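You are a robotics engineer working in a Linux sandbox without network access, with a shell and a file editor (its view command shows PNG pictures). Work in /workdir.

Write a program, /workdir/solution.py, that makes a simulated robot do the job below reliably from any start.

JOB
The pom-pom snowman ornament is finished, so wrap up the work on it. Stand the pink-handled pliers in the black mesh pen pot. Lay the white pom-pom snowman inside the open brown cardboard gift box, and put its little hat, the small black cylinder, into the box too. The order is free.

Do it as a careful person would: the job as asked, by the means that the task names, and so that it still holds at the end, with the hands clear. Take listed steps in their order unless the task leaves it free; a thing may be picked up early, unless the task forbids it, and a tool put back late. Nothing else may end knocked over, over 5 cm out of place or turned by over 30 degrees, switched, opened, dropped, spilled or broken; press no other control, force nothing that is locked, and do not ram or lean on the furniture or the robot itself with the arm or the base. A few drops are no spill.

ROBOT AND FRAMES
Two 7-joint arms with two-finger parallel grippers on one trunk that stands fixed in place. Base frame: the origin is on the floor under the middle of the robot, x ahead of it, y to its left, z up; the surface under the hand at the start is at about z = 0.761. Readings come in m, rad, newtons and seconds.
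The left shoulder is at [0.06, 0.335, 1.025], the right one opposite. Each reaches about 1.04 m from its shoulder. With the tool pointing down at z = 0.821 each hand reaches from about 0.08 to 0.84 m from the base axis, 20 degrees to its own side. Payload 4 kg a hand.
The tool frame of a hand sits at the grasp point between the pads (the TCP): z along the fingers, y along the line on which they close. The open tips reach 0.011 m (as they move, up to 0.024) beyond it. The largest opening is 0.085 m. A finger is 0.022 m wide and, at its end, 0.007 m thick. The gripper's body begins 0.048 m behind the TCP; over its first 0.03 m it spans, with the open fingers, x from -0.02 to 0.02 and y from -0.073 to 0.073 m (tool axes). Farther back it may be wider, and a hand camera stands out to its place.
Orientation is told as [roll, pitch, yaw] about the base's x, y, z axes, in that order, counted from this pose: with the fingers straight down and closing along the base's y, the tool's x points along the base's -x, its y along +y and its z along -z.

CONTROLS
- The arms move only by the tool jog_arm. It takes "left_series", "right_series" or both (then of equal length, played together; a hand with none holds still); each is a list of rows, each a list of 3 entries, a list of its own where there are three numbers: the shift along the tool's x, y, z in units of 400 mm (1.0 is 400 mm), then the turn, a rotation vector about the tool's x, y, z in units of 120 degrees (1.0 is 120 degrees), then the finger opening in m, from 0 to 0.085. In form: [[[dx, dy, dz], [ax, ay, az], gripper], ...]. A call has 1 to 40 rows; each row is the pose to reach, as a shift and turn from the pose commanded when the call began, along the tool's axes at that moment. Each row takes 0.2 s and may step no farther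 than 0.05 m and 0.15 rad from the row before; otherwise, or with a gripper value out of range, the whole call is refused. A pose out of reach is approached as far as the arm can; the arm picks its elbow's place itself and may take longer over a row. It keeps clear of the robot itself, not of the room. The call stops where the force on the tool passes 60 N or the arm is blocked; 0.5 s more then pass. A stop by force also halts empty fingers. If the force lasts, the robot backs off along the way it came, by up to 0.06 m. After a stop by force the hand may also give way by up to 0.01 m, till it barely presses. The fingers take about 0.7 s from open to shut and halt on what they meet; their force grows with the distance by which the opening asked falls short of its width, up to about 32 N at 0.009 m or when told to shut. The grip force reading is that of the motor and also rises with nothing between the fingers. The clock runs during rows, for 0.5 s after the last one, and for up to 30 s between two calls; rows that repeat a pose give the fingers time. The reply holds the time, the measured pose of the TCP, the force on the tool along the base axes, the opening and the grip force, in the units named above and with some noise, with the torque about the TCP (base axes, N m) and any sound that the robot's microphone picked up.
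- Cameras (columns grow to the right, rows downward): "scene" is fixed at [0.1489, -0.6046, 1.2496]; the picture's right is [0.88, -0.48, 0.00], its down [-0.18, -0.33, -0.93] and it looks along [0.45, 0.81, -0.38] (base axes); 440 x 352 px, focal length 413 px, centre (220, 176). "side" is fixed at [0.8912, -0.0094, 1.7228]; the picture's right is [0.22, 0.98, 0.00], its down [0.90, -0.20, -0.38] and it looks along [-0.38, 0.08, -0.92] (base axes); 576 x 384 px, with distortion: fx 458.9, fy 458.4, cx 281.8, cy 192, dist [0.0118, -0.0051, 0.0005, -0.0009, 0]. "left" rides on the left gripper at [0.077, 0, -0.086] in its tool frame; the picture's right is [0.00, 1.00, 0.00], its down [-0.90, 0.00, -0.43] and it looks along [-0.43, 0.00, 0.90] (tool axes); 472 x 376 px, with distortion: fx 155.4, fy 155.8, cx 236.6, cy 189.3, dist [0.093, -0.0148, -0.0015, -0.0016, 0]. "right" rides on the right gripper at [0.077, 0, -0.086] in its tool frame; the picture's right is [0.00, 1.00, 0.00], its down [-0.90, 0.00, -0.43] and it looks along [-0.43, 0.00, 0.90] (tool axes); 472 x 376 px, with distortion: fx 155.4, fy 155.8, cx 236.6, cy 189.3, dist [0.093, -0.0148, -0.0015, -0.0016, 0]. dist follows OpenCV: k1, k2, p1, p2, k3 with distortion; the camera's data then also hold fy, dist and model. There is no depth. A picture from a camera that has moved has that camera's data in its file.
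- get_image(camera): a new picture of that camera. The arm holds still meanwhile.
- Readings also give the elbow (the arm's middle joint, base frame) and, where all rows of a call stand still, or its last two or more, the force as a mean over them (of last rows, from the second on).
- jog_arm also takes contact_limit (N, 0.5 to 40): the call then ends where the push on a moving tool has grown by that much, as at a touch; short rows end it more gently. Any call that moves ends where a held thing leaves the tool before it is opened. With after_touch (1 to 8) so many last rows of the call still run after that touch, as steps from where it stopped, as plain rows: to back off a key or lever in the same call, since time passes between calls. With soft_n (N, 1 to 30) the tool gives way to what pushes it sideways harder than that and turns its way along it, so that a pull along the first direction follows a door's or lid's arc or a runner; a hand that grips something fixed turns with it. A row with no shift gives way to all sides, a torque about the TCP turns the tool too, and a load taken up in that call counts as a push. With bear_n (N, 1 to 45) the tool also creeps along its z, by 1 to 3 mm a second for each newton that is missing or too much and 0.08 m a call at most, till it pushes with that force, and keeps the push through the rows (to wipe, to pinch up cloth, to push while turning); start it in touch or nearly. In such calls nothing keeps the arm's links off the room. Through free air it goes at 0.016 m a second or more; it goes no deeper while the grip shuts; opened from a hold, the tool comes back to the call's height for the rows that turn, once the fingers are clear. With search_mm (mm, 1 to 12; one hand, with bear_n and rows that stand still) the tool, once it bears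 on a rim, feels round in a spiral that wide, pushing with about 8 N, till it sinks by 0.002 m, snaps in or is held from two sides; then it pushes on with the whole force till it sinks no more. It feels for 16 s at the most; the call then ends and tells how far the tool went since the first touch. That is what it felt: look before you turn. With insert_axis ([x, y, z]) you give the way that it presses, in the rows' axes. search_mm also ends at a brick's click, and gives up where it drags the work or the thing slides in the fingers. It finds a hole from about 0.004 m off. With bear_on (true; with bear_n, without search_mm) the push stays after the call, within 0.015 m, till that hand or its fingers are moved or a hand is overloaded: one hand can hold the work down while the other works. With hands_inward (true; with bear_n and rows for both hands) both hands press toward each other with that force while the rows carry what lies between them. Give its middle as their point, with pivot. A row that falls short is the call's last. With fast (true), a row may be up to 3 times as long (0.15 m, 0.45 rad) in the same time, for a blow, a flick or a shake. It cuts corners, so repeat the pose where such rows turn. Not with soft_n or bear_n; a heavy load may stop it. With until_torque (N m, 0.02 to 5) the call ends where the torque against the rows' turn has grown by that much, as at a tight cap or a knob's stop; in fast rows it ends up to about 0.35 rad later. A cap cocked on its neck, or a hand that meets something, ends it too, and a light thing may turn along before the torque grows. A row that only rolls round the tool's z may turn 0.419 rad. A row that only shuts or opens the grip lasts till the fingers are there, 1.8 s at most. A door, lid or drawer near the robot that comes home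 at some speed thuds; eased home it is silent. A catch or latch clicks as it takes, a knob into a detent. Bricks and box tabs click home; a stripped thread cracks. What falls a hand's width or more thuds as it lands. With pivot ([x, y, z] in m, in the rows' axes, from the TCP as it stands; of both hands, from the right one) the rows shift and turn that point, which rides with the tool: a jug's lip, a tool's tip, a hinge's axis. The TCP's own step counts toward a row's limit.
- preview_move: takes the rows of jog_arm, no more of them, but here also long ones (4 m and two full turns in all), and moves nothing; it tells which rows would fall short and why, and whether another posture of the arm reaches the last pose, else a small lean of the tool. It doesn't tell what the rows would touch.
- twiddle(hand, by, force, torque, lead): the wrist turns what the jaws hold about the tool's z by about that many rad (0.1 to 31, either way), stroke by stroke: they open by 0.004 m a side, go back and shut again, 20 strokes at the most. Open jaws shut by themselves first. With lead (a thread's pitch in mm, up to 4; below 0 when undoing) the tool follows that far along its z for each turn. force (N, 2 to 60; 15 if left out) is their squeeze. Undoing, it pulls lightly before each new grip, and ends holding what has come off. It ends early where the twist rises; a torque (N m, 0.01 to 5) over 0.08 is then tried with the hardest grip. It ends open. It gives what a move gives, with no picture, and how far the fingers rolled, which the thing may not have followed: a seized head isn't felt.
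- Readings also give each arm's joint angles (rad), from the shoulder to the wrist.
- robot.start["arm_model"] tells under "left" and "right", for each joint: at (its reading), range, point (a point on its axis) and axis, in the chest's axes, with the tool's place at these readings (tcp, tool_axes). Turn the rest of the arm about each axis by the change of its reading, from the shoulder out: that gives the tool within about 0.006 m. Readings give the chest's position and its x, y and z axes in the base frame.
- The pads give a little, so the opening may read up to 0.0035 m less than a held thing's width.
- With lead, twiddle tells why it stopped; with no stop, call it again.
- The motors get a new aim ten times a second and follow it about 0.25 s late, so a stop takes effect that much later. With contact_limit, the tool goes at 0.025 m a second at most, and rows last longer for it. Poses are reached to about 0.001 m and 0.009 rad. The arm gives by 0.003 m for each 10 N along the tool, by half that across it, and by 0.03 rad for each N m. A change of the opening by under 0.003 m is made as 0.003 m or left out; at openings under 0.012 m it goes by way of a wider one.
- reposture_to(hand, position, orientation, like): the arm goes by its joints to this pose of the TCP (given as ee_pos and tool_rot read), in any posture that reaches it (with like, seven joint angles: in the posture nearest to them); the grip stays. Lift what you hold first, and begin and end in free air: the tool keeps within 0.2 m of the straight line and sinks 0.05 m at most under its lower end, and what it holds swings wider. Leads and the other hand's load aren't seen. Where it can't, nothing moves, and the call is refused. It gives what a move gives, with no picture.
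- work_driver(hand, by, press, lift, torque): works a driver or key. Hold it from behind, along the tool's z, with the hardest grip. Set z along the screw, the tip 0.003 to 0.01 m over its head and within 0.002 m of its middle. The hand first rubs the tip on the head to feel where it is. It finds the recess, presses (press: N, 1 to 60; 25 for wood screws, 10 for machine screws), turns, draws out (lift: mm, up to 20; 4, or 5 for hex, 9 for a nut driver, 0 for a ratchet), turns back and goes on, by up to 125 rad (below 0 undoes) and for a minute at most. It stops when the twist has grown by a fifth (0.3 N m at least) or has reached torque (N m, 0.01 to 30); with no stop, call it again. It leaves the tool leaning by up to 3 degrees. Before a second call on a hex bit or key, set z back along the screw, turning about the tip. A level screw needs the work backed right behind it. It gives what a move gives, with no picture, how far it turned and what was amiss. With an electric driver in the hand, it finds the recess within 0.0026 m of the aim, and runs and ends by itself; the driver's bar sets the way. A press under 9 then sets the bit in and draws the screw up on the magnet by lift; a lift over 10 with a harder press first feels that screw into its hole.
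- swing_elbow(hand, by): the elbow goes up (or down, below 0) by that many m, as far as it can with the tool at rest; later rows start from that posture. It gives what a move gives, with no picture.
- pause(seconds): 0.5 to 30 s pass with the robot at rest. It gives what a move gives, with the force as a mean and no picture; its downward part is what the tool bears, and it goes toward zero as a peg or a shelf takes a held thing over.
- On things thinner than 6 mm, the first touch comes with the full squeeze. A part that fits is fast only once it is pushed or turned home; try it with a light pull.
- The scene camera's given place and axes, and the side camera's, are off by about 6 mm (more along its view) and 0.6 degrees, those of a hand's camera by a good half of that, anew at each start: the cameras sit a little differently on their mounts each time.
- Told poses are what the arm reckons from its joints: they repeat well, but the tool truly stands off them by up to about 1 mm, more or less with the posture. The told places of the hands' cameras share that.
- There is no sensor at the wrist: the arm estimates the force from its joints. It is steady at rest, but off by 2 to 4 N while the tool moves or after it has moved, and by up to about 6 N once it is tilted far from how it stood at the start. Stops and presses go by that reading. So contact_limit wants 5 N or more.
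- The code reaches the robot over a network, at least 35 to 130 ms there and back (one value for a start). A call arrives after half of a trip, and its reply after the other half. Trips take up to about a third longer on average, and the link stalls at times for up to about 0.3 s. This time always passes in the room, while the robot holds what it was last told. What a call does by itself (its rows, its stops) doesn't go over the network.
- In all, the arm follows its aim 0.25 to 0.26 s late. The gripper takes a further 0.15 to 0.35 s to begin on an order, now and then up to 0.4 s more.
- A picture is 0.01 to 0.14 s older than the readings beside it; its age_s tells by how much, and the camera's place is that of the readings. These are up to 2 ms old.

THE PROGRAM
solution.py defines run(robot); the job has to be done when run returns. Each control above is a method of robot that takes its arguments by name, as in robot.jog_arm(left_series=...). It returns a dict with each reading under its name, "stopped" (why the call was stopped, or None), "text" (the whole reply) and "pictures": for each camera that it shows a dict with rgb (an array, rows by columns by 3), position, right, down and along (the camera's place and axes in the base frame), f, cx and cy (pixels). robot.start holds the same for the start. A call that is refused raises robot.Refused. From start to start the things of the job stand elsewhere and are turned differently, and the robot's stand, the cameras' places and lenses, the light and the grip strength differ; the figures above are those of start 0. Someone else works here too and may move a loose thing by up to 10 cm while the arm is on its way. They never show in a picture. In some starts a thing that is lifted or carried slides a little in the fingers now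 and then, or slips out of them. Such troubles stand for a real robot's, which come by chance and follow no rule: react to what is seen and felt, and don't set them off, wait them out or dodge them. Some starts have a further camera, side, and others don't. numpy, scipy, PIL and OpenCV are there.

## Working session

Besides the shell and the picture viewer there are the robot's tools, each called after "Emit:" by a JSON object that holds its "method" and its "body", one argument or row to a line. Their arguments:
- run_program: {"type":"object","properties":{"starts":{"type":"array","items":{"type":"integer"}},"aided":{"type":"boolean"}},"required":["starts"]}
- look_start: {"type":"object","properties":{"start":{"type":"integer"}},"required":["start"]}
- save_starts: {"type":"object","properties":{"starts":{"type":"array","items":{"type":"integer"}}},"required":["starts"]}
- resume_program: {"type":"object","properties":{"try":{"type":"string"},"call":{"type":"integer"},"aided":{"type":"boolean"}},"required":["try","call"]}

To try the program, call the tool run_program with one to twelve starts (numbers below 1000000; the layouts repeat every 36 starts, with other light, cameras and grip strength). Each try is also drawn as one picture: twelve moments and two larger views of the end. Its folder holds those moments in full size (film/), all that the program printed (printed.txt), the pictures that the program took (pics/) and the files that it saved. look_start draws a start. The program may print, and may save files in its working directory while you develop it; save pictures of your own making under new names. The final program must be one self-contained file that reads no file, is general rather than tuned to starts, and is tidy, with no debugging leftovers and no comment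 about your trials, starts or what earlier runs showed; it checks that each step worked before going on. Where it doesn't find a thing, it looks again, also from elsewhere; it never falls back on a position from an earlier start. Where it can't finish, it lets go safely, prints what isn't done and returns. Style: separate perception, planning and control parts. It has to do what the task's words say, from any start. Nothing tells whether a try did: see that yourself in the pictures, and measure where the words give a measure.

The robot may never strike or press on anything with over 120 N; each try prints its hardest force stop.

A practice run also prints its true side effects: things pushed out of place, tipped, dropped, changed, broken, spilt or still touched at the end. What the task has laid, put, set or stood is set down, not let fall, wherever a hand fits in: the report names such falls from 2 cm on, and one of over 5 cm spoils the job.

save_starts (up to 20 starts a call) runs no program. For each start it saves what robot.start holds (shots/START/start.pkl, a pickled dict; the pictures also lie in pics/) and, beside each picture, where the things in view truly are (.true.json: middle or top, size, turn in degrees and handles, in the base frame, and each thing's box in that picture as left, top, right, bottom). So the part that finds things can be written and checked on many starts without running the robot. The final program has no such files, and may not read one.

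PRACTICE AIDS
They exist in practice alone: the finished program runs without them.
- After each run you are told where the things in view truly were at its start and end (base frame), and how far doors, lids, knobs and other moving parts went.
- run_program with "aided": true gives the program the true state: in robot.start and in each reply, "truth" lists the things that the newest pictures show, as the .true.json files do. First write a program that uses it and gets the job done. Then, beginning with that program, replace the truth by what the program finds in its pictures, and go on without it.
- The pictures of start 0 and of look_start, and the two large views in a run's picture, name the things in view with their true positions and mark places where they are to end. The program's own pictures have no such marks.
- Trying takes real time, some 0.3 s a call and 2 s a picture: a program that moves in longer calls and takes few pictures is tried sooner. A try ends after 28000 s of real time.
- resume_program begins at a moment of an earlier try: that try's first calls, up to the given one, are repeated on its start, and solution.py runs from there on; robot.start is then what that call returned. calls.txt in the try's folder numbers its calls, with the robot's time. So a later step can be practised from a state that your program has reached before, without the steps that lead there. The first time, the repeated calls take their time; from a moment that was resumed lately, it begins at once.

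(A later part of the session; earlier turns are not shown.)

```bash
cd /workdir && cat src/21_calibration.py src/22_fit.py
```

```text
class Calibration:
    """Corrects how the cameras sit on their mounts, so that their views of the table agree."""

    GRID = Grid(*WORK_AREA, 0.0015)
    MARK_Z = TABLE_Z + 0.004
    PARTNERS = 12       # earlier views that each new one is compared with
    VIEWS = 24          # that are enough

    def __init__(self, cameras):
        self.cameras = list(cameras)
        self.mounts = {name: np.eye(4) for name in cameras}
        self.spread = np.array([[0.003, 0.003, 0.006] + [0.35 * DEG] * 3 if name in SIDES else
                                [0.005, 0.005, 0.010] + [0.6 * DEG] * 3 for name in cameras])
        self.flats, self.matches, self.count = [], [], 0

    def _flatten(self, view):
        """The view laid flat on the table with its contrast evened out, and where it is of use."""
        plane = self.GRID.plane(self.MARK_Z)
        pixel_size = np.maximum(view.depth(plane), 0) ** 1.5 / view.focal[0] / np.sqrt(view.pose[2, 3] - TABLE_Z)
        usable = (view.sample(view.clear, plane) > 0.99) & (pixel_size < 0.0045)
        light = blur(view.sample(view.light, plane), 1.3)
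        image = np.uint8(np.clip(128 + 350 * (light - blur(light, 5)), 0, 255))
        return image, cv2.erode(np.uint8(usable), disc(10))

    def _sightings(self, view, pose, cells):
        """Camera number, told camera pose and ray for cells of a view that was flattened from a pose."""
        points = np.c_[self.GRID.low + cells[:, ::-1] * self.GRID.cell, np.full(len(cells), self.MARK_Z)]
        return (np.full(len(cells), self.cameras.index(view.name)),
                np.repeat(view.told_pose[None], len(cells), axis=0), carry(np.linalg.inv(pose), points))

    def learn(self, views):
        if self.count < self.VIEWS:
            self.count += len(views)
            for view in views:
                self._match(view)
            self._solve()

    def _match(self, view):
        """Finds the view's marks on the table again in earlier views."""
        image, usable = self._flatten(view)
        corners = cv2.goodFeaturesToTrack(image, 200, 0.02, 10, mask=usable, blockSize=9)
        if corners is None:
            return
        for other, other_pose, other_image, other_usable in self.flats:
            marks = corners[other_usable[tuple(corners[:, 0, ::-1].astype(int).T)] > 0, 0]
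            if len(marks) == 0:
                continue
            found = cv2.calcOpticalFlowPyrLK(image, other_image, marks, None, maxLevel=1)[0]
            back = cv2.calcOpticalFlowPyrLK(other_image, image, found, None, maxLevel=1)[0]
            good = (np.linalg.norm(back - marks, axis=1) < 0.5) & (np.linalg.norm(found - marks, axis=1) < 20)
            for k in np.flatnonzero(good):
                patches = (cv2.getRectSubPix(image, (21, 21), marks[k].tolist()),
                           cv2.getRectSubPix(other_image, (21, 21), found[k].tolist()))
                good[k] = cv2.matchTemplate(*patches, cv2.TM_CCOEFF_NORMED)[0, 0] > 0.8
            if good.any():
                self.matches.append(self._sightings(view, view.pose, marks[good])
                                    + self._sightings(other, other_pose, found[good]))
        self.flats = self.flats[1 - self.PARTNERS:] + [(view, view.pose, image, usable)]

    def _mounts(self, values):
        return np.array([frame(step[:3], turn(step[3:])) for step in values.reshape(-1, 6) * self.spread])

    def _on_table(self, values, cameras, told_poses, rays):
        poses = told_poses @ self._mounts(values)[cameras]
        directions = np.einsum("nij,nj->ni", poses[:, :3, :3], rays)
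        slopes = directions[:, :2] / -directions[:, 2:]
        return poses[:, :2, 3] + slopes * (poses[:, 2:3, 3] - self.MARK_Z), slopes

    def _solve(self):
        """Robust least squares; a mark's unknown height only shifts it along the parallax."""
        if not self.matches:
            return
        columns = [np.concatenate(column) for column in zip(*self.matches)]
        values = np.zeros(self.spread.size)
        parallax = self._on_table(values, *columns[:3])[1] - self._on_table(values, *columns[3:])[1]
        amount = np.linalg.norm(parallax, axis=1)
        along = parallax / np.maximum(amount, 1e-6)[:, None]

        def gaps(values):
            gap = self._on_table(values, *columns[:3])[0] - self._on_table(values, *columns[3:])[0]
            return np.r_[gap[:, 0] * along[:, 1] - gap[:, 1] * along[:, 0], np.sum(gap * along, axis=1)]

        base = gaps(values)
        slopes = np.array([gaps(step) - base for step in np.eye(len(values))]).T
        for tolerance in np.geomspace(0.008, 0.001, 30):
            scale = np.r_[np.full(len(amount), tolerance), np.hypot(tolerance, 0.005 * amount)]
            weighted = 0.2 * slopes.T / (scale ** 2 + (base + slopes @ values) ** 2)
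            values = -np.linalg.solve(weighted @ slopes + np.eye(len(values)), weighted @ base)
        self.mounts.update(zip(self.cameras, self._mounts(values)))


@dataclass
class Kind:
    """What a thing looks like: convex parts in its own frame, by colour cue; the first cue is the main one."""
    layers: dict
    solid: list             # convex parts that a hand has to keep clear of
    rest: float             # height of its frame over what it lies on
    headings: np.ndarray
    covers: tuple           # cues of what may stand in front of it
    enough: float = 0.5     # the least agreement at which it counts as found
    badge: float = 0.4      # how much of the agreement hangs on the second cue
    spread: float = 0.0     # the angle by which the pliers stand open
    meshed: bool = False    # whether half-transparent walls join its parts

    @property
    def points(self):
        return np.concatenate(self.solid)

    @property
    def middle(self):
        return (self.points.min(axis=0) + self.points.max(axis=0)) / 2


def handle_parts(spread):
    lines = [(np.c_[HANDLE_LINE * [1, side], np.zeros(len(HANDLE_LINE))] - PLIERS_PIVOT) @ turn(side * spread / 2 * UP)
             + PLIERS_PIVOT for side in (1, -1)]
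    bead = sphere(HANDLE_RADIUS, 30)
    return [np.r_[a + bead, b + bead] for line in lines for a, b in zip(line, line[1:])]


def pliers_kind(spread):
    handles = handle_parts(spread)
    return Kind({"pink": handles, "black": [PLIERS_JAWS]}, handles + [PLIERS_HEAD, PLIERS_JAWS],
                HANDLE_RADIUS, np.arange(0, 360, 10) * DEG, ("brown", "red"), 0.50, spread=spread)


def rim_parts():
    rings = np.stack([circle(radius, z, 16) for radius in (POT_RADIUS - 0.003, POT_RADIUS)
                      for z in (POT_HEIGHT - 0.005, POT_HEIGHT)], axis=1)
    return list(np.concatenate([rings, np.roll(rings, 1, axis=0)], axis=1))


def wall_parts():
    (x, y), heights = BOX_SIZE[:2] / 2, (0, BOX_SIZE[2])
    return [wall for side in (1, -1) for wall in (cuboid((side * x, side * (x - BOX_WALL)), (-y, y), heights),
                                                  cuboid((-x, x), (side * y, side * (y - BOX_WALL)), heights))]


def ball_parts(fluff):
    return [centre + sphere(radius + fluff) for centre, radius in zip(BALL_CENTRES, BALL_RADII)]


HAT_PART = cylinder(HAT_RADIUS, -HAT_HEIGHT / 2, HAT_HEIGHT / 2)
POT_BASE = cylinder(POT_RADIUS, 0, POT_FLOOR)
PLIERS_HEAD = cuboid((-0.047, -0.015), (-0.010, 0.010), (-0.005, 0.005))
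PLIERS_JAWS = np.r_[PLIERS_HEAD[4:], cuboid((0,), (-0.003, 0.003), (-0.003, 0.003))]
FLAT_DISC = cylinder(0.019, 0, 0.002)
YARN_RADIUS = 0.046
YARN_BALL = sphere(YARN_RADIUS)
ROUND = np.zeros(1)
KINDS = {
    "box": Kind({"brown": [np.concatenate(wall_parts())]}, wall_parts(),
                0.0, np.arange(0, 180, 15) * DEG, ("fluffy", "red", "black", "pink"), 0.60),
    "pot": Kind({"mesh": [POT_BASE], "wire": rim_parts()}, [POT_BASE] + rim_parts(),
                0.0, ROUND, ("brown", "red", "pink"), 0.42, badge=0.8, meshed=True),
    "pliers": pliers_kind(0.0),
    "snowman": Kind({"fluffy": ball_parts(FLUFF), "orange": [NOSE + sphere(0.004, 30)]}, ball_parts(0),
                    BALL_RADII[0], np.arange(0, 360, 20) * DEG, ("gaudy", "glare"), 0.38, badge=0.3),
    "hat": Kind({"black": [HAT_PART]}, [HAT_PART], HAT_HEIGHT / 2, ROUND, ("brown", "red", "pink"), 0.50),
}
FORMS = {name: [kind] for name, kind in KINDS.items()}
FORMS["pliers"] += [pliers_kind(spread) for spread in np.arange(4, 39, 4) * DEG]
YARN = Kind({"woolly": [YARN_BALL]}, [YARN_BALL], YARN_RADIUS, ROUND, ("brown", "red", "glare"))
LOOKALIKES = {"hat": Kind({"black": [FLAT_DISC]}, [FLAT_DISC], 0.0, ROUND, KINDS["hat"].covers), "snowman": YARN}
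UPPER_HANDLES = [part for part in handle_parts(0.0) if part[:, 0].mean() < -0.09]
STANDING_PLIERS = Kind({"pink": UPPER_HANDLES}, UPPER_HANDLES, 0.0, KINDS["pliers"].headings, ("red",), 0.40)
IN_BOX = {
    "hat": replace(KINDS["hat"], covers=()),
    "snowman": replace(KINDS["snowman"], layers={"pale": ball_parts(FLUFF)}, covers=(), enough=0.45),
}
BOX_OPENING = cuboid(*np.outer(BOX_SIZE[:2] / 2 - BOX_WALL, (-1, 1)), BOX_SIZE[2:])
CONTAINERS = {"hat": "box", "snowman": "box", "pliers": "pot"}


def silhouette(outlines, shape):
    """The share of each pixel that convex point sets cover."""
    mask = np.zeros(shape, np.uint8)
    for points in np.int32(np.rint(outlines * 16)):
        cv2.fillConvexPoly(mask, cv2.convexHull(points), 255, cv2.LINE_AA, 4)
    return mask / np.float32(255)


def uncovered(view, kind):
    """Where a view would show this kind of thing if it were there."""
    return view.clear * (1 - view.cue(*kind.covers))


class Patch:
    """The part of a view around a thing, ready for comparing poses of that thing with it."""

    def __init__(self, view, kind, pose):
        self.view, self.kind = view, kind
        self.parts = {cue: np.array(parts) for cue, parts in kind.layers.items()}
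        pixels = view.project(carry(pose, kind.points))
        self.scale = view.scale(carry(pose, kind.middle))
        margin, size = 0.03 * self.scale + 3, np.array(view.shape[::-1])
        self.corner = np.clip(pixels.min(axis=0) - margin, 0, size - 2).astype(int)
        end = np.clip(pixels.max(axis=0) + margin, self.corner + 2, size).astype(int)
        window = np.s_[self.corner[1]:end[1], self.corner[0]:end[0]]
        self.clear, in_sight = np.float32(view.clear[window]), uncovered(view, kind)[window]
        found = {cue: view.cue(cue)[window] for cue in self.parts}
        self.pros = {cue: found[cue] * self.clear for cue in self.parts}
        self.cons = {cue: (1 - found[cue]) * in_sight for cue in self.parts}
        self.gains = {cue: blur(self.pros[cue] - self.cons[cue], 1.2) for cue in self.parts}

    def _outlines(self, pose, cue):
        return self.view.project(carry(pose, self.parts[cue])) - self.corner

    def score(self, pose):
        """Pixels that speak for a pose, less those that speak against it."""
        return sum(np.vdot(silhouette(self._outlines(pose, cue), gain.shape), gain)
                   for cue, gain in self.gains.items())

    def belies(self, pose):
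        """Whether a good part of the thing's place is in sight and shows little of its main colour."""
        cue = next(iter(self.parts))
        inside = silhouette(self._outlines(pose, cue), self.clear.shape)
        return np.vdot(inside, self.cons[cue] - 3 * self.pros[cue]) > 0.2 * inside.sum()

    def _nudged(self, outlines, cue):
        """Outlines shifted by the pixel or two that a camera's place may be off."""
        gain = self.gains[cue]
        scores = cv2.matchTemplate(np.pad(gain, 2), silhouette(outlines, gain.shape), cv2.TM_CCORR)
        return outlines + np.subtract(cv2.minMaxLoc(scores)[3], 2)

    def judge(self, pose):
        """How much of the thing is in sight, and how well its colours fill its outline and end there."""
        sights, contrasts, badge = [], [], self.kind.badge
        walls = self.view.project(carry(pose, self.kind.points))[None] - self.corner
        walls = silhouette(walls[:int(self.kind.meshed)], self.clear.shape)
        for cue, pros in self.pros.items():
            outlines = self._nudged(self._outlines(pose, cue), cue)
            inside = silhouette(outlines, self.clear.shape)
            core = inside * blur(inside, 1.2) ** 3
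            around = (cv2.dilate(inside, disc(max(2.5, 0.008 * self.scale)))
                      * (1 - cv2.dilate(np.maximum(inside, walls), disc(1))))
            framed = np.mean((outlines >= 0).all(axis=-1) & (outlines < self.clear.shape[::-1]).all(axis=-1))
            seen, seen_around = np.vdot(core, pros + self.cons[cue]), np.vdot(around, self.clear)
            sights.append(framed * seen / (core.sum() + 0.1))
            contrasts.append(np.vdot(core, pros) / (seen + 0.1) - np.vdot(around, pros) / (seen_around + 1))
        if len(sights) == 1:
            return sights[0], contrasts[0]
        return sights[0] * (1 - badge * (1 - sights[1])), contrasts[0] * (1 - badge * sights[1] * (1 - contrasts[1]))


SLIDE, RISE, LOOSE = [0, 1, 5], [0, 1, 2, 5], [0, 1, 2, 3, 4, 5]    # of three shifts and three turns
BETWEEN_PADS = [0, 2, 4]


def fit(kind, views, pose, free=SLIDE, about=None, stiffness=0.01):
    """The pose nearby at which the thing's outline suits the views best.

    It is free to shift and turn along some axes of a frame, by default upright ones at its middle.
    """
    patches = [patch for patch in (Patch(view, kind, pose) for view in views) if patch.clear.any()]
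    about = frame(carry(pose, kind.middle)) if about is None else about
    relative, reach = np.linalg.inv(about) @ pose, np.ptp(kind.points, axis=0).max() / 2
    free = [axis for axis in free if axis < 3 or len(kind.headings) > 1]

    def posed(values):
        step = np.zeros(6)
        step[free] = values
        return about @ frame(step[:3], turn(step[3:] / reach)) @ relative

    def cost(values):
        moved = posed(values)
        return stiffness * np.sum((1000 * values) ** 2) - sum(patch.score(moved) for patch in patches)

    values = np.zeros(len(free))
    for size in (0.006, 0.002):
        simplex = values + size * np.r_[np.zeros((1, len(free))), np.eye(len(free))]
        values = optimize.minimize(cost, values, method="Nelder-Mead",
                                   options=dict(initial_simplex=simplex, xatol=size / 8, fatol=np.inf)).x
    return posed(values)


def evidence(kind, views, pose):
    return sum(Patch(view, kind, pose).score(pose) for view in views)


def fit_form(forms, kind, views, pose, free=SLIDE):
    """Like fit, for a thing that has several forms; gives the form that suits best and its pose."""
    pose = fit(kind, views, pose, free)
    for _ in forms[1:]:
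        best = max(forms, key=lambda form: evidence(form, views, pose) * (1 - 0.3 * form.spread))
        if best is kind:
            break
        kind, pose = best, fit(best, views, pose, free)
    return kind, pose


def displacement(kind, before, after):
    """How far a thing's points lie apart in two poses, on average."""
    return np.linalg.norm(carry(after, kind.points) - carry(before, kind.points), axis=1).mean()


def agreement(kind, views, pose):
    """From 0 to 1: how well the views that have the thing in sight bear out this pose."""
    patches = [Patch(view, kind, pose) for view in views]
    sight, contrast = np.reshape([patch.judge(pose) for patch in patches], (-1, 2)).T
    weights = sight ** 2 * np.minimum([patch.scale / 500 for patch in patches], 1) ** 2
    return np.sum(weights * contrast) / (np.sum(weights) + 0.05)


def witnesses(kind, views, pose):
    """From how many viewpoints a thing is seen in this pose."""
    verdicts = {view: Patch(view, kind, pose).judge(pose) for view in views}
    return len(distinct([view for view, (sight, contrast) in verdicts.items()
                         if sight > 0.4 and contrast > 0.6 * kind.enough], 0.10))


def shows_both_balls(views, pose):
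    """Whether head and body of a snowman each look fluffy in one view at least."""
    cores = [(centre + sphere(0.8 * radius))[None] for centre, radius in zip(carry(pose, BALL_CENTRES), BALL_RADII)]
    return all(any(view.sample(view.cue("fluffy") * view.clear, core).mean() > 0.6 for view in views)
               for core in cores)


def consensus(views, cue, plane, kind=None):
    """The mean of a cue over the views that see each point of a plane, sharper views counting more."""
    total, seen = 0, 0
    for view in views:
        weight = np.minimum(view.focal[0] / np.maximum(view.depth(plane), 0.05) / 500, 1.5) ** 2
        found = view.cue(cue) * view.clear
        total = total + weight * view.sample(found, plane)
        seen = seen + weight * view.sample(np.maximum(found, uncovered(view, kind)) if kind else view.clear, plane)
    return np.float32(total / (seen + 0.2))


def guesses(kind, views, base, count):
    """The likeliest poses of a thing that lies at a height, found by its outline from above."""
    grid, half = Grid(*WORK_AREA, 0.003), 40
    poses = [frame(UP * (base + kind.rest), turn(angle * UP)) @ frame(kind.middle * [-1, -1, 0])
             for angle in kind.headings]
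    scores = np.zeros((len(poses),) + grid.shape, np.float32)
    for weight, (cue, parts) in zip((1.0, 0.25), kind.layers.items()):
        found = consensus(views, cue, grid.plane(base + kind.rest + np.mean(parts, axis=(0, 1))[2]), kind)
        for score, pose in zip(scores, poses):
            inside = silhouette(carry(pose, parts)[..., 1::-1] / grid.cell + half, (2 * half + 1,) * 2)
            around = cv2.dilate(inside, disc(4)) - cv2.dilate(inside, disc(1))
            score += weight * cv2.filter2D(found, -1, inside / inside.sum() - around / around.sum())
    results = []
    for _ in range(count):
        k, i, j = np.unravel_index(scores.argmax(), scores.shape)
        results.append(shifted(poses[k], np.r_[grid.xy[i, j], 0]))
        alike = np.abs(wrap(kind.headings - kind.headings[k])) < 60 * DEG
        scores[alike, max(i - 10, 0):i + 11, max(j - 10, 0):j + 11] = -1
    return results
```

```bash
cd /workdir && cat src/23_scene.py
```

```text
def standing_poses(pot):
    """Ways in which the pliers can stand in the pot, jaws down."""
    toward, slant, spin = combinations(np.arange(0, 360, 30), (12, 26), (-30, 0, 30)).T * DEG
    tips = pot[:3, 3] + POT_FLOOR * UP - 0.11 * (slant - 12 * DEG)[:, None] * level(toward)
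    return frame(tips, yaw_pitch_roll(toward, np.pi / 2 + slant, spin))


def is_inside(name, pose, container):
    """Whether a thing in this pose is where the job wants it."""
    local = np.linalg.inv(container) @ pose
    if name == "pliers":
        waist = carry(local, [-0.09, 0, 0])
        return np.hypot(*waist[:2]) < POT_RADIUS and waist[2] < POT_HEIGHT + 0.015 and local[2, 0] < -0.7
    centres = carry(local, BALL_CENTRES if name == "snowman" else np.zeros((1, 3)))
    return bool((np.abs(centres) < BOX_SIZE * [0.5, 0.5, 0.9]).all())


@dataclass
class Load:
    """The thing in a hand."""
    name: str
    side: str
    in_hand: np.ndarray     # its pose in the tool frame
    astray: bool = False    # whether the hand's camera last showed that it is not there


class Scene:
    """All that has been seen so far, and where the things of the job are believed to be."""

    MEMORY = 16         # views that a search draws on
    MOVED = 0.008       # a smaller shift is put down to the cameras
    ON_TABLE, ON_TOP = (0.0,), (0.012, 0.030, 0.050, 0.070)     # heights at which things are looked for

    def __init__(self, cameras, models):
        self.models, self.calibration = models, Calibration(cameras)
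        self.tints = {name: [] for name in cameras}
        self.views, self.poses, self.load = [], {}, None
        self.kinds = dict(KINDS)                # the form that each thing is in
        self.since = dict.fromkeys(KINDS, 0)    # first view taken after each thing last moved
        self.last_places = {}

    def add(self, pictures, readings):
        """Takes in pictures of one moment; gives their views."""
        views = [View(name, picture, self.calibration.mounts, robot_parts(readings, self.models, name),
                      self.tints[name]) for name, picture in pictures.items()]
        if self.load:
            self._follow_load(views, tool_pose(readings, self.load.side))
        self.calibration.learn(views)
        self.views += views
        return views

    def _follow_load(self, views, tool):
        """Sees how the load sits between the pads, then blanks it out of the views."""
        load, kind = self.load, KINDS[self.load.name]
        for view in (view for view in views if view.name == load.side):
            expected = tool @ load.in_hand
            pose = fit(kind, views, expected, BETWEEN_PADS, tool, stiffness=1.0)
            load.astray = Patch(view, kind, pose).belies(pose)
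            if displacement(kind, expected, pose) > self.MOVED and agreement(kind, views, pose) > kind.enough:
                load.in_hand = np.linalg.inv(tool) @ pose
        for view in views:
            parts = [carry(tool @ load.in_hand, part) for parts in kind.layers.values() for part in parts]
            view.clear &= cv2.dilate(view.mask(parts), disc(5)) == 0

    def forget(self, name, keep=0):
        """A thing has moved; only the last few views may still show it."""
        if name in self.poses:
            self.last_places[name] = carry(self.poses.pop(name), KINDS[name].middle)
        self.since[name], self.kinds[name] = len(self.views) - keep, KINDS[name]

    def take(self, name, side, in_hand):
        self.forget(name)
        self.load = Load(name, side, in_hand)

    def part_with(self, tool):
        """The load has left the hand."""
        self.forget(self.load.name)
        self.last_places[self.load.name], self.load = tool[:3, 3], None

    def _best_views(self, name, pose):
        return best_views(self.views[self.since[name]:], carry(pose, KINDS[name].middle), 8, 0.04)

    def is_stowed(self, name):
        container = CONTAINERS.get(name)
        return (name in self.poses and container in self.poses
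                and is_inside(name, self.poses[name], self.poses[container]))

    def _is_other_thing(self, name, pose, views):
        """Whether a find is better explained by something else that looks alike."""
        if name not in LOOKALIKES:
            return False
        middle = carry(pose, KINDS[name].middle)
        if "pot" in self.poses and np.linalg.norm((middle - self.poses["pot"][:3, 3])[:2]) < POT_RADIUS + 0.005:
            return True
        if "pliers" in self.poses and np.linalg.norm(middle - carry(self.poses["pliers"], [-0.008, 0, 0])) < 0.015:
            return True
        if name == "snowman" and not shows_both_balls(views, pose):
            return True
        other = LOOKALIKES[name]
        rival = fit(other, views, frame([*middle[:2], TABLE_Z + other.rest]))
        return (np.linalg.norm((rival[:3, 3] - middle)[:2]) < other.points[:, 0].max()
                and evidence(other, views, rival) > evidence(KINDS[name], views, pose))

    def _settle(self, name):
        """Sharpens a find; it lies flat on the table unless views from several sides clearly speak against that."""
        views = self._best_views(name, self.poses[name])
        kind, pose = fit_form(FORMS[name], self.kinds[name], views, self.poses[name])
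        if name in CONTAINERS and len(distinct(views, 0.10)) >= 3:
            flat = fit(kind, views, frame([*pose[:2, 3], TABLE_Z + kind.rest], turn(heading(pose[:3, 0]) * UP)))
            loose = fit(kind, views, pose, LOOSE if name == "pliers" else RISE)
            loose = raised(loose, max(TABLE_Z - lowest(loose, kind.points), 0))
            rise = np.max(carry(loose, kind.points)[:, 2] - carry(flat, kind.points)[:, 2])
            flat_evidence, loose_evidence = evidence(kind, views, flat), evidence(kind, views, loose)
            pose = loose if rise > 0.007 and loose_evidence - flat_evidence > 0.1 * abs(loose_evidence) else flat
        self.kinds[name], self.poses[name] = kind, pose

    def _find_in_box(self, name, views):
        kind, box = IN_BOX[name], self.poses["box"]
        views = [view.through(carry(box, BOX_OPENING)) for view in best_views(views, box[:3, 3], 6, 0.04)]
        if not views:
            return None
        poses = [fit(kind, views, guess) for guess in guesses(kind, views, box[2, 3] + BOX_FLOOR, 2)]
        pose = max(poses, key=lambda pose: evidence(kind, views, pose))
        return pose if agreement(kind, views, pose) > kind.enough and is_inside(name, pose, box) else None

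    def _find_in_pot(self, name, views):
        kind, pot = STANDING_PLIERS, self.poses["pot"]
        views, poses = best_views(views, pot[:3, 3] + POT_HEIGHT * UP, 6, 0.04), standing_poses(pot)
        if not views:
            return None
        patches = [Patch(view, kind, pose) for view in views for pose in poses[::24]]
        pose = max(poses, key=lambda pose: sum(patch.score(pose) for patch in patches))
        pose = fit(kind, views, pose, LOOSE, stiffness=0.1)
        return pose if agreement(kind, views, pose) > kind.enough and is_inside(name, pose, pot) else None

    def _find_at(self, name, views, rises):
        """The best find at some heights over the table, as form and pose; an unlikely one needs more witnesses."""
        on_table, last_place = rises == self.ON_TABLE, self.last_places.get(name)
        anchor = self.poses["box"][:3, 3] if last_place is None and "box" in self.poses else last_place
        free = SLIDE if on_table else RISE if name == "hat" else LOOSE
        best, best_merit = None, KINDS[name].enough
        for form, rise in itertools.product(FORMS[name][::4], rises):
            for guess in guesses(form, views, TABLE_Z + rise, 5 if on_table and form is KINDS[name] else 2):
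                near = best_views(views, carry(guess, form.middle), 10, 0.04)
                if not near or agreement(form, near, guess) < 0.3 * form.enough:
                    continue
                kind, pose = fit_form(FORMS[name], form, near, guess, free)
                distance = 0 if anchor is None else np.linalg.norm((carry(pose, kind.middle) - anchor)[:2])
                likely = name == "box" or last_place is not None and distance < 0.18
                merit = agreement(kind, near, pose) - 0.6 * max(distance - 0.35, 0)
                if (merit > best_merit and witnesses(kind, near, pose) >= (3 if not on_table else 1 if likely else 2)
                        and not self._is_other_thing(name, pose, near)):
                    best, best_merit = (kind, pose), merit
        return best

    def search(self, name):
        """Looks for a thing in the views taken since it last moved; tells whether it was found."""
        views, container = self.views[self.since[name]:], CONTAINERS.get(name)
        if not views:
            return False
        if container in self.poses:
            pose = self._find_in_box(name, views) if container == "box" else self._find_in_pot(name, views)
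            if pose is not None:
                self.poses[name] = pose
                return True
        views = views[-self.MEMORY:]
        find = self._find_at(name, views, self.ON_TABLE)
        if find is None and container and len(distinct(views, 0.10)) >= 3:
            find = self._find_at(name, views, self.ON_TOP)
        if find is not None:
            self.kinds[name], self.poses[name] = find
            self._settle(name)
        return find is not None

    def examine(self, name):
        """Goes over a find again once it has been seen from close by; tells whether it stands."""
        self._settle(name)
        if self._is_other_thing(name, self.poses[name], self._best_views(name, self.poses[name])):
            del self.poses[name]
        return name in self.poses

    def sight(self, name, views):
        """The largest share of a thing's place that any of the views shows in some detail."""
        pose = self.poses[name]
        patches = [Patch(view, self.kinds[name], pose) for view in views]
        return max(patch.judge(pose)[0] * (patch.scale > 250) for patch in patches)

    def confirm(self, name, views):
        """Whether new views show a thing where it was; if so, they sharpen its pose."""
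        kind, before = self.kinds[name], self.poses[name]
        merit, now = agreement(kind, views, before), fit(kind, views, before)
        gone = merit < 0.4 * kind.enough and (name in CONTAINERS.values()
                                              or any(Patch(view, kind, before).belies(before) for view in views))
        if gone or (displacement(kind, before, now) > self.MOVED and agreement(kind, views, now) > merit + 0.15):
            return False
        self.poses[name] = fit(kind, self._best_views(name, before), before)
        return True

    def review(self, views):
        """Checks the known things against new views; gives the names of those that are no longer in place."""
        moved = []
        for name in [name for name in self.poses if not self.is_stowed(name)]:
            if self.sight(name, views) < 0.45 or self.confirm(name, views):
                continue
            contents = [thing for thing in CONTAINERS if CONTAINERS[thing] == name and self.is_stowed(thing)]
            for thing in [name] + contents:
                self.forget(thing, keep=len(views))
            self.search(name)
            moved.append(name)
        return moved

    def heights(self, grid, without):
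        """How high things stand over each cell (0 where nothing does), where thin clutter lies, and bare paper."""
        views = best_views(self.views, np.r_[grid.xy.mean(axis=(0, 1)), TABLE_Z], 12, 0.12)
        heights, known = np.zeros(grid.shape, np.float32), np.zeros(grid.shape, np.uint8)
        for name, pose in self.poses.items():
            kind = self.kinds[name]
            known |= footprint(grid, carry(pose, np.r_[PLIERS_HEAD, PLIERS_JAWS] if name == "pliers" else kind.points))
            for part in [] if name in without else kind.solid:
                stamp(heights, grid, carry(pose, part))

        def hull(cue, rise, least, thickness=0.0, kind=None):
            filled = np.uint8(consensus(views, cue, grid.plane(TABLE_Z + rise), kind) > least)
            return cv2.morphologyEx(filled, cv2.MORPH_OPEN, disc(thickness / 2 / grid.cell))

        def widened(cells, distance):
            return cv2.dilate(cells, disc(distance / grid.cell))

        for rise in np.arange(0.024, 0.11, 0.012):
            np.maximum(heights, hull("red", rise, 0.7, 0.006) * (TABLE_Z + rise + 0.006), out=heights)
        yarn = hull("woolly", YARN_RADIUS, 0.45, 0.05, YARN) & (widened(known, 0.004) == 0)
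        yarn = cv2.morphologyEx(yarn, cv2.MORPH_OPEN, disc(0.025 / grid.cell))
        np.maximum(heights, widened(yarn, 0.006) * (TABLE_Z + 2 * YARN_RADIUS), out=heights)
        beyond_table = widened(hull("clutter", 0.0, 0.5, 0.10), 0.02)
        box_shadow = hull("brown", 0.006, 0.3) & widened(known, 0.04)
        open_table = (widened(known | box_shadow, 0.005) | beyond_table) == 0
        lumps = hull("clutter", 0.010, 0.75, 0.016) & open_table
        np.maximum(heights, lumps * (TABLE_Z + 0.018), out=heights)
        return heights, hull("clutter", 0.003, 0.35) & open_table, hull("bare", 0.0, 0.6)


def footprint(grid, points):
    cells = (points[:, 1::-1] - grid.low[::-1]) / grid.cell
    mask = np.zeros(grid.shape, np.uint8)
    return cv2.fillConvexPoly(mask, cv2.convexHull(np.int32(np.rint(cells))), 1)


def stamp(heights, grid, part):
    """Raises a height map to the top of a convex part."""
    levels = np.linspace(part[:, 2].mean(), part[:, 2].max(), 6)
    for low, high in zip(np.r_[0, levels[1:]], levels[1:]):
        np.maximum(heights, footprint(grid, part[part[:, 2] >= low]) * np.float32(high), out=heights)
```

```bash
cd /workdir && cat src/30_planning.py; cat dev/hooks.py; cat dev/edit.py
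```

```text
# ======================================================================================
# Planning
# ======================================================================================

class Terrain:
    """How much room there is around points over a part of the table."""

    STEP = 0.003
    AMPLE = 0.015

    def __init__(self, scene, centre, without=(), reach=0.20):
        self.grid = Grid.around(centre, reach, reach / 100)
        heights, self.clutter, self.bare = scene.heights(self.grid, without)
        layers = [np.uint8(heights > z) for z in np.arange(TABLE_Z, SAFE_Z + 0.02, self.STEP)]
        inside, outside = ([cv2.distanceTransform(layer ^ flip, cv2.DIST_L2, 5) for layer in layers] for flip in (0, 1))
        self.rooms = np.minimum(np.subtract(outside, inside) * self.grid.cell - self.grid.cell / 2, self.AMPLE)

    def room(self, points):
        """For each set of points, their least level distance from anything that stands about as high."""
        layers = np.clip((points[..., 2] - TABLE_Z) // self.STEP - 1, 0, len(self.rooms) - 1).astype(int)
        return self.rooms[(layers, *self.grid.index(points))].min(axis=-1)

    def crowding(self, points):
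        """A cost that grows as the room shrinks."""
        room = self.room(points)
        return np.where(room > -0.002, ((self.AMPLE - room) / 0.005) ** 2, np.inf)

    def litter(self, points):
        """For each set of points, the share that lies over thin clutter."""
        return self.clutter[self.grid.index(points)].mean(axis=-1)

    def is_bare(self, points):
        """For each set of points, whether all lie over the bare table."""
        return self.bare[self.grid.index(points)].all(axis=-1)


@dataclass(frozen=True)
class Grip:
    """One way of holding a thing: the openings, and how far the fingertips pass the point held."""
    ready: float
    shut: float
    held: float
    release: float
    depth: float
    widths: tuple       # the readings that go with a sound hold


HAT_GRIP = Grip(ready=0.048, shut=0.012, held=0.023, release=0.032, depth=0.002, widths=(0.017, 0.034))
BODY_GRIP = Grip(ready=0.066, shut=0.022, held=0.022, release=0.058, depth=0.008, widths=(0.015, 0.050))
HEAD_GRIP = Grip(ready=0.056, shut=0.016, held=0.016, release=0.048, depth=0.007, widths=(0.010, 0.042))
HANDLES_GRIP = Grip(ready=0.070, shut=0.036, held=0.053, release=0.072, depth=0.012, widths=(0.042, 0.060))
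TIGHT_HANDLES_GRIP = replace(HANDLES_GRIP, ready=0.063)
JOINT_GRIP = Grip(ready=0.040, shut=0.006, held=0.020, release=0.040, depth=0.010, widths=(0.013, 0.030))


@dataclass
class Grasp:
    side: str
    grip: Grip
    in_hand: np.ndarray     # the thing's pose in the tool frame

    def tool(self, pose):
        """The tool pose that goes with a pose of the thing."""
        return pose @ np.linalg.inv(self.in_hand)


def fingertips(opening):
    half = opening / 2
    return cuboid((-0.011, 0.011), (-half - 0.007, -half, half, half + 0.007), (tip_reach(opening),))


def off_the_table(tools, grip):
    """Tool poses, raised so far that the fingertips at most brush the table as they shut."""
    tips = np.r_[fingertips(grip.ready), fingertips(grip.held)]
    return raised(tools, np.maximum(TABLE_Z - 0.0015 - lowest(tools, tips), 0))


def pinch(points, rotations, grip):
    """Tool poses that have points between the pads."""
    return off_the_table(frame(points, rotations) @ frame((grip.depth - tip_reach(grip.held)) * UP), grip)


def hat_grasps(kind, pose):
    yaw, pitch, roll = combinations(np.arange(0, 360, 15), np.arange(-48, 49, 8), (-8, 0, 8)).T * DEG
    yield (HAT_GRIP, pinch(pose[:3, 3], hand_down(yaw, pitch, roll), HAT_GRIP),
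           (pitch / (25 * DEG)) ** 2 + (roll / (6 * DEG)) ** 2)


def snowman_grasps(kind, pose):
    for grip, centre, widest, cost in zip((BODY_GRIP, HEAD_GRIP), carry(pose, BALL_CENTRES), (40, 30), (0, 5)):
        way, skew, pitch, roll = combinations((0, 180), np.arange(-widest, widest + 1, 10),
                                              np.arange(-48, 49, 8), (-20, -10, 0, 10, 20)).T * DEG
        yield (grip, pinch(centre, hand_down(heading(pose[:3, 0]) + way + skew, pitch, roll), grip),
               cost + (skew / (35 * DEG)) ** 2 + (pitch / (25 * DEG)) ** 2 + (roll / (15 * DEG)) ** 2)


def pliers_grasps(kind, pose):
    """Across both handles, best with the camera away from the jaws; or across the joint, which shuts them."""
    bank = np.arcsin(pose[2, 1]) * np.sign(pose[2, 2])
    axes = yaw_pitch_roll(heading(pose[:3, 0]), 0, bank * (abs(bank) > 12 * DEG))
    for grip, best, offsets, cost in ((HANDLES_GRIP, 0.113, np.arange(-0.018, 0.023, 0.005), 0),
                                      (TIGHT_HANDLES_GRIP, 0.113, np.arange(-0.018, 0.023, 0.005), 2),
                                      (JOINT_GRIP, 0.036, (-0.005, 0.0), 0)):
        grip = replace(grip, ready=grip.ready + kind.spread * (best + PLIERS_PIVOT[0] + 0.011))
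        if grip.ready > FULL_OPENING:
            continue
        offset, way, skew, slope = combinations(offsets, (1, -1), np.array([-8, 0, 8]) * DEG,
                                                np.arange(-35, 36, 7) * DEG).T
        rotations = axes @ hand_down(np.arccos(-way) + skew, -way * slope)
        yield (grip, pinch(carry(pose, np.outer(best + offset, [-1, 0, 0])), rotations, grip),
               cost + (offset / 0.012) ** 2 + (skew / (6 * DEG)) ** 2 + 4 * (way < 0)
               + (slope / (20 * DEG)) ** 2 + (slope / (30 * DEG)) ** 6)


GRASPS = {"hat": hat_grasps, "snowman": snowman_grasps, "pliers": pliers_grasps}


def strain(model, tools, rise=0.075):
    """A cost for poses near the arm's limits; the hand has to come straight down onto them over some height."""
    stretch = np.maximum(model.stretch(tools), model.stretch(raised(tools, rise)))
    twist, flex, roll = np.abs([model.wrist_angles(raised(tools, height)) for height in (0.0, 0.16)]).max(axis=0)
    crossing = -np.sign(model.shoulder[1]) * tools[..., 1, 3]
    cost = (ramp(stretch, 0.69, 0.73) + 3 * ramp(stretch, 0.38, 0.27) + ramp(roll, 2.3, 3.0)
            + 4 * ramp(twist, 0.9, 1.5) + 4 * ramp(crossing, 0.0, 0.5))
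    return np.where((stretch < model.STRETCH) & (stretch > 0.27) & (roll < 2.88) & (flex < 1.95), cost, np.inf)


def pick_costs(terrain, tools, grip):
    """How near the hand comes to other things on the way in and while it shuts."""
    swept = np.concatenate([hand_points(opening, 0.007) for opening in np.linspace(grip.ready, grip.held, 3)])
    span = np.linspace(grip.held / 2, grip.ready / 2 + 0.007, 8)
    floor = cuboid(np.linspace(-0.012, 0.012, 9), np.r_[-span, span], (tip_reach(grip.held),))
    low_tips = lowest(tools, fingertips(grip.held)) < TABLE_Z + 0.008
    return terrain.crowding(carry(tools, swept)) + 40 * low_tips * terrain.litter(carry(tools, floor))


def cheapest_reachable(model, tools, costs):
    """The cost and pose of the best of some poses for which the arm has a posture."""
    for k in np.argsort(costs)[:12]:
        if np.isfinite(costs[k]) and model.solve(tools[k]) is not None:
            return costs[k], tools[k]
    return np.inf, None


class BoxSetDowns:
    """Ways to set the hat or the snowman down on the floor of the box."""

    INNER = BOX_SIZE[:2] / 2 - BOX_WALL
    MARGIN = 0.005
    FALL = 0.013        # the most that a thing may sink when it is let go

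    def __init__(self, scene, name):
        self.name, self.box, kind = name, scene.poses["box"], KINDS[name]
        self.terrain = Terrain(scene, self.box[:3, 3], without=(name, "box"))
        self.neighbour = next((carry(np.linalg.inv(self.box) @ scene.poses[other], KINDS[other].points)
                               for other in ("hat", "snowman") if other != name and scene.is_stowed(other)), None)
        rolls = (-14, -7, 0, 7, 14) if name == "hat" else (-30, -20, -10, 0, 10, 20, 30)
        yaw, pitch, roll, gap = (combinations(np.arange(0, 360, 10), (-14, -7, 0, 7, 14), rolls, (0, 4, 8, 11))
                                 * [DEG, DEG, DEG, 0.001]).T
        poses = frame(rotation=yaw_pitch_roll(yaw, pitch, roll))
        poses = raised(poses, BOX_FLOOR + 0.001 + gap - lowest(poses, kind.points))
        fall = carry(poses, kind.points.mean(axis=0, keepdims=True))[:, 0, 2] - BOX_FLOOR - kind.rest
        costs = (fall / 0.008) ** 2 + (pitch / (20 * DEG)) ** 2 + (roll / (max(rolls) * DEG)) ** 2
        self.poses, self.costs = poses[fall < self.FALL], costs[fall < self.FALL]

    def _bounds(self, points):
        """Between which places a set of points can be shifted in the box without touching a wall."""
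        deep = (points[..., 2] < BOX_SIZE[2] + 0.002)[..., None]
        return (-self.INNER - np.where(deep, points[..., :2], np.inf).min(axis=1),
                self.INNER - np.where(deep, points[..., :2], -np.inf).max(axis=1))

    def _place_costs(self, poses):
        """The hat goes toward a corner, so that the snowman finds room beside it."""
        if self.name == "hat":
            centres, radii = poses[:, None, :3, 3], HAT_RADIUS
            costs = (self.INNER - HAT_RADIUS - np.abs(centres[:, 0, :2])) @ [1 / 0.02, 1 / 0.003]
        else:
            centres, radii, costs = carry(poses, BALL_CENTRES), BALL_RADII, 0
        if self.neighbour is None:
            return costs + np.zeros(len(poses))
        outline = cv2.convexHull(np.float32(self.neighbour[:, :2]))[::2, 0]
        gaps = np.linalg.norm(centres[:, :, None, :2] - outline, axis=-1).min(axis=-1) - radii
        return costs + np.maximum(0.002 - gaps, 0).sum(axis=-1) / 0.003

    def best(self, model, grasp):
        near = model.stretch(self.box @ grasp.tool(self.poses)) < model.STRETCH + 0.02
        poses, costs = self.poses[near], self.costs[near]
        hand = hand_points(grasp.grip.release, 0.012)
        outline = np.r_[carry(np.linalg.inv(grasp.in_hand), hand), KINDS[self.name].points[::2]]
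        low, high = self._bounds(carry(np.float32(poses), np.float32(outline)))
        slack = np.minimum((high - low) / 2, self.MARGIN)
        costs += (((self.MARGIN - slack) / 0.002) ** 2).sum(axis=1)
        keep = [k for k in np.argsort(costs)[:600] if slack[k].min() > -0.001]
        if not keep:
            return np.inf, None
        shares = combinations((0.5, 0, 1), (0.5, 0, 1))[:, None]
        spots = (low + slack)[keep] * (1 - shares) + (high - slack)[keep] * shares
        poses = shifted(poses[keep], np.dstack([spots, np.zeros(spots.shape[:2])])).reshape(-1, 4, 4)
        tools = self.box @ grasp.tool(poses)
        costs = (costs[keep] + 0.2 * np.abs(shares - 0.5).sum(axis=-1)).ravel()
        costs += self._place_costs(poses) + strain(model, tools)
        keep = np.argsort(costs)[:150]
        return cheapest_reachable(model, tools[keep], costs[keep] + self.terrain.crowding(carry(tools[keep], hand)))


def face_to_hand(poses, grasp):
    """Poses of the pliers, turned over if they were lying on their other face when they were taken."""
    return poses @ frame(rotation=turn([np.pi * (grasp.in_hand[2, 2] > 0), 0, 0]))


class PotSetDowns:
    """Ways to stand the pliers in the pot: jaws on its floor, handles leaning a little away from the hand."""

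    def __init__(self, scene, name):
        pot = scene.poses["pot"][:3, 3]
        self.terrain = Terrain(scene, pot, without=(name,), reach=0.36)
        toward, slant, drop = combinations(np.arange(0, 360, 10) * DEG, np.array([0, 6, 11]) * DEG,
                                           (0.0, 0.005, 0.010)).T
        self.poses = frame(pot + np.outer(POT_FLOOR + 0.001 + drop, UP),
                           yaw_pitch_roll(toward + np.pi, np.pi / 2 - slant, 0))
        self.costs = ((slant - 6 * DEG) / (5 * DEG)) ** 2 + (drop / 0.006) ** 2

    def best(self, model, grasp):
        if np.linalg.norm(grasp.in_hand[:3, 3]) < POT_HEIGHT - 0.02:
            return np.inf, None
        tools = grasp.tool(face_to_hand(self.poses, grasp))
        sideways = wrap(heading(tools[:, :3, 2]) - heading(tools[:, :3, 3] - model.shoulder))
        costs = self.costs + (sideways / (45 * DEG)) ** 2 + strain(model, tools, rise=0.12)
        costs += self.terrain.crowding(carry(tools, hand_points(grasp.grip.release, 0.007)))
        return cheapest_reachable(model, tools, costs)


class TableSetDowns:
    """Ways to lay a thing down on a free part of the table, from where it is easy to take on to its container."""

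    def __init__(self, scene, name):
        kind, container = KINDS[name], scene.poses[CONTAINERS[name]][:3, 3]
        self.name, here = name, carry(scene.poses[name], kind.middle)
        self.terrain = Terrain(scene, here, without=(name,), reach=0.36)
        steps = np.arange(-0.24, 0.25, 0.03)
        x, y, yaw = combinations(steps, steps, np.arange(0, 360, 30) * DEG).T
        places = np.c_[here[0] + x, here[1] + y, np.full(len(x), TABLE_Z + kind.rest + 0.002)]
        poses = frame(places, yaw_pitch_roll(yaw, 0, 0)) @ frame(-kind.middle * [1, 1, 0])
        model = min(scene.models.values(), key=lambda model: np.linalg.norm(model.shoulder - container))
        grip, tools, costs = next(GRASPS[name](kind, poses[0]))
        onward = poses @ np.linalg.inv(poses[0]) @ tools[np.argmin(costs)]
        below = carry(poses, kind.points[::8])
        costs = (np.hypot(x, y) / 0.1 + 3 * strain(model, onward) + self.terrain.crowding(below)
                 + self.terrain.crowding(carry(onward, 1.15 * hand_points(grip.ready, 0.012))))
        usable = np.isfinite(costs) & self.terrain.is_bare(below) & (self.terrain.litter(below) == 0)
        self.poses, self.costs = poses[usable], costs[usable]

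    def best(self, model, grasp):
        tools = off_the_table(grasp.tool(face_to_hand(self.poses, grasp)), grasp.grip)
        hand = hand_points(grasp.grip.ready, 0.012)
        return cheapest_reachable(model, tools,
                                  self.costs + strain(model, tools) + self.terrain.crowding(carry(tools, hand)))


SET_DOWNS = {"box": BoxSetDowns, "pot": PotSetDowns}


def plan_grasp(scene, name, sides, set_downs):
    """The grasp that is best for picking a thing up and setting it down again, or None."""
    pose = scene.poses[name]
    terrain = Terrain(scene, carry(pose, KINDS[name].middle), without=(name,))
    options = []
    for grip, tools, costs in GRASPS[name](scene.kinds[name], pose):
        costs = costs + pick_costs(terrain, tools, grip)
        for side in sides:
            totals = costs + strain(scene.models[side], tools)
            options += [(totals[k], side, grip, tools[k]) for k in np.flatnonzero(np.isfinite(totals))]
    best, best_cost, easiest, tried = None, np.inf, np.inf, set()
    for cost, side, grip, tool in sorted(options, key=lambda option: option[0]):
        grasp = Grasp(side, grip, np.linalg.inv(tool) @ pose)
        alike = (side, grip, *grasp.in_hand[:3, 2:].round(3).ravel() + 0.0)
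        if best and (cost + easiest > best_cost + 1.5 or len(tried) > 30):
            break
        if alike in tried or scene.models[side].solve(tool) is None:
            continue
        tried.add(alike)
        set_down_cost = set_downs.best(scene.models[side], grasp)[0]
        easiest = min(easiest, set_down_cost)
        if cost + set_down_cost < best_cost:
            best, best_cost = grasp, cost + set_down_cost
            best.info = cost, set_down_cost, len(tried)
    return best


def over(model, tool, outline, height=SAFE_Z):
    """The pose straight over a tool pose at which hand and load are above a height."""
    return model.within_reach(raised(tool, max(height - lowest(tool, outline), 0)))


def lookout(model, tool, outline):
    """A pose on the way to a set-down from which the hand's camera sees the container past the load."""
    ahead = heading(tool[:3, 2])
    excess = np.arccos(np.clip(-tool[2, 2], -1, 1)) - 40 * DEG
    if excess > 10 * DEG:
        tipped = over(model, frame(tool[:3, 3] - 0.12 * level(ahead), lean(-excess, ahead) @ tool[:3, :3]),
                      outline, SAFE_Z + 0.01)
        if model.solve(tipped) is not None:
            return tipped
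    return over(model, tool, outline, SAFE_Z + 0.02)


def park_pose(model, work):
    """Where an idle hand is out of the other's way and out of the cameras' sight."""
    side = np.sign(model.shoulder[1])
    place = np.array([0.38, side * np.clip(side * work[1] + 0.45, 0.2, 0.48), 1.34])
    return frame(place, hand_down(heading(place - model.shoulder), 35 * DEG))


def survey_poses(model, centre):
    """Two viewpoints from which a hand's camera sees the table around a place."""
    side, ahead = np.sign(model.shoulder[1]), heading(centre - model.shoulder)
    foot = model.shoulder * [1, 1, 0]
    return [frame(foot + 0.52 * level(ahead + side * 15 * DEG) + 1.05 * UP,
                  lean(15 * DEG, ahead - side * 45 * DEG) @ hand_down(ahead - side * 90 * DEG)),
            frame(foot + 0.66 * level(ahead) + 1.02 * UP, hand_down(ahead, 35 * DEG))]


def close_viewpoints(model, centre):
    """Viewpoints around a place, for what the survey leaves hidden."""
    ahead = heading(centre - model.shoulder)
    for forward, across, facing in ((-0.08, 0.0, 0), (0.0, 0.16, -90), (0.0, -0.16, 90), (-0.26, 0.0, 0), (0.10, 0.0, 0)):
        place = (centre + forward * level(ahead) + across * level(ahead + np.pi / 2)) * [1, 1, 0] + 1.0 * UP
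        poses = [frame(place, lean(tilt * DEG, ahead) @ hand_down(ahead + facing * DEG)) for tilt in range(0, 50, 10)]
        yield next((pose for pose in poses if model.stretch(pose) < model.STRETCH), model.within_reach(poses[-1]))



# ---- development only ----
import pickle as _pk, copy as _copy, time as _time, traceback as _tb, sys as _sys
_LOG=[]; _TRUTH={}; _F=open('calls.log','w'); _STATE={'t':0}
_NAMES={'box':'gift box','pot':'pen pot','pliers':'cutting pliers','snowman':'pom-pom snowman','hat':'toy hat crown'}
def _w(*a): print(*a,file=_F,flush=True)
def _r(a,n=0): return np.round(np.array(a,float),n).tolist() if n else np.rint(np.array(a,float)).astype(int).tolist()
def _note(reply):
    for t in reply.get('truth') or []:
        if ('top' in t and t['name']=='gift box') or t['name']=='pipe cleaner': continue
        _TRUTH[t['name']]={k:v for k,v in t.items() if k!='box'}
def _who():
    return '/'.join(f.name for f in _tb.extract_stack() if f.name in('survey','locate','pick','place','recover','lay_down','use','rise','let_go'))
_call=Rig.call
def _logged(self,control,**a):
    r=_call(self,control,**a); _note(r)
    if control!='get_image':
        h=a.get('hand') or ('left' if 'left_series' in a else 'right'); _STATE['t']=r['t']
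        _w('%.0f'%r['t'],_who(),h[0],len(a.get(h+'_series',[])),'G' if 'contact_limit' in a else '',_r(np.array(r[h+'_ee_pos'])*1e3),_r(np.array(r[h+'_tool_rot'])/DEG),'q',_r(r[h+'_joint angles'],1),'F',_r(r[h+'_ft_force']),'w',r[h+'_grip_width'],r[h+'_grasp_force'],r['stopped'] or '',' '.join(l for l in r['text'].split('\n') if 'sound' in l or 'heard' in l or 'short' in l))
    return r
Rig.call=_logged
_add=Scene.add
def _logged_add(self,pictures,readings):
    e=dict(pics={k:dict(v) for k,v in pictures.items()},readings={k:v for k,v in readings.items() if k not in('pictures','truth','text','arm_model')},truth=dict(_TRUTH),tag=_who(),t=_STATE['t'],
           poses=dict(self.poses),load=self.load and dict(vars(self.load)),since=dict(self.since))
    _LOG.append(e); v=_add(self,pictures,readings); s=''
    if self.load:
        d=self.load.in_hand@np.linalg.inv(e['load']['in_hand'])
        k=KINDS[self.load.name]; vs=[View(n,p,self.calibration.mounts,robot_parts(readings,self.models,n),list(self.tints[n])) for n,p in pictures.items() if n==self.load.side]
        P=tool_pose(readings,self.load.side); s='load %s seen %s merit %.2f slid %.0f d%s %s'%(self.load.name,not self.load.astray,agreement(k,vs,P@self.load.in_hand),1e3*displacement(k,self.load.in_hand,e['load']['in_hand']),_r((self.load.in_hand-e['load']['in_hand'])[:3,3]*1e3),_r(turn_vector(d[:3,:3])/DEG))
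    _w('   look',len(_LOG)-1,list(pictures),s); return v
Scene.add=_logged_add
_confirm=Scene.confirm
def _logged_confirm(self,name,views):
    b=self.poses[name]; s=self.sight(name,views); ok=_confirm(self,name,views); k=self.kinds[name]
    if not ok:
        n=fit(k,views,b); _w('      UNCONFIRMED',name,'sight %.2f agree %.2f shift %.0f'%(s,agreement(k,views,n),1e3*displacement(k,b,n)))
    return ok
Scene.confirm=_logged_confirm
_search=Scene.search
def _logged_search(self,name):
    ok=_search(self,name); t=_TRUTH.get(_NAMES[name],{}).get('centre',[0,0,0]); p=self.poses.get(name)
    _w('      search',name,len(self.views)-self.since[name],'views',(_r(carry(p,KINDS[name].middle)*1e3),'tilt',_r(np.arccos(np.clip(p[2,2],-1,1))/DEG),'agree %.2f'%agreement(STANDING_PLIERS if name=='pliers' and self.is_stowed(name) else self.kinds[name],self._best_views(name,p),p),*(['spread',_r(self.kinds[name].spread/DEG)] if self.kinds[name].spread else []),'stowed' if self.is_stowed(name) else '') if ok else 'NOT FOUND','true',_r(np.array(t)*1e3)); return ok
Scene.search=_logged_search
_plan=plan_grasp
def plan_grasp(scene,name,*a):
    t=_time.process_time(); g=_plan(scene,name,*a)
    _w('      plan',name,g and (g.side,g.grip.ready,_r(getattr(g,'info',[]),1),'tilt',_r(np.arccos(min(1,-g.tool(scene.poses[name])[2,2]))/DEG)),'%.1fs'%(_time.process_time()-t)); return g
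_run=run
def run(robot):
    _note(robot.start)
    try: _run(robot)
    finally:
        _pk.dump(dict(start={k:v for k,v in robot.start.items() if k!='pictures'},log=_LOG),open('log.pkl','wb')); print('t %.0f looks %d cpu %.0f'%(_STATE['t'],len(_LOG),_time.process_time()))
def edit(p,*pairs):
    p='/workdir/'+p; s=open(p).read()
    for a,b in pairs:
        if isinstance(a,tuple):
            i=s.index(a[0]); j=s.index(a[1],i) if a[1] else len(s); s=s[:i]+b+s[j:]
        else:
            assert a in s,(p,a); s=s.replace(a,b)
    open(p,'w').write(s)
```

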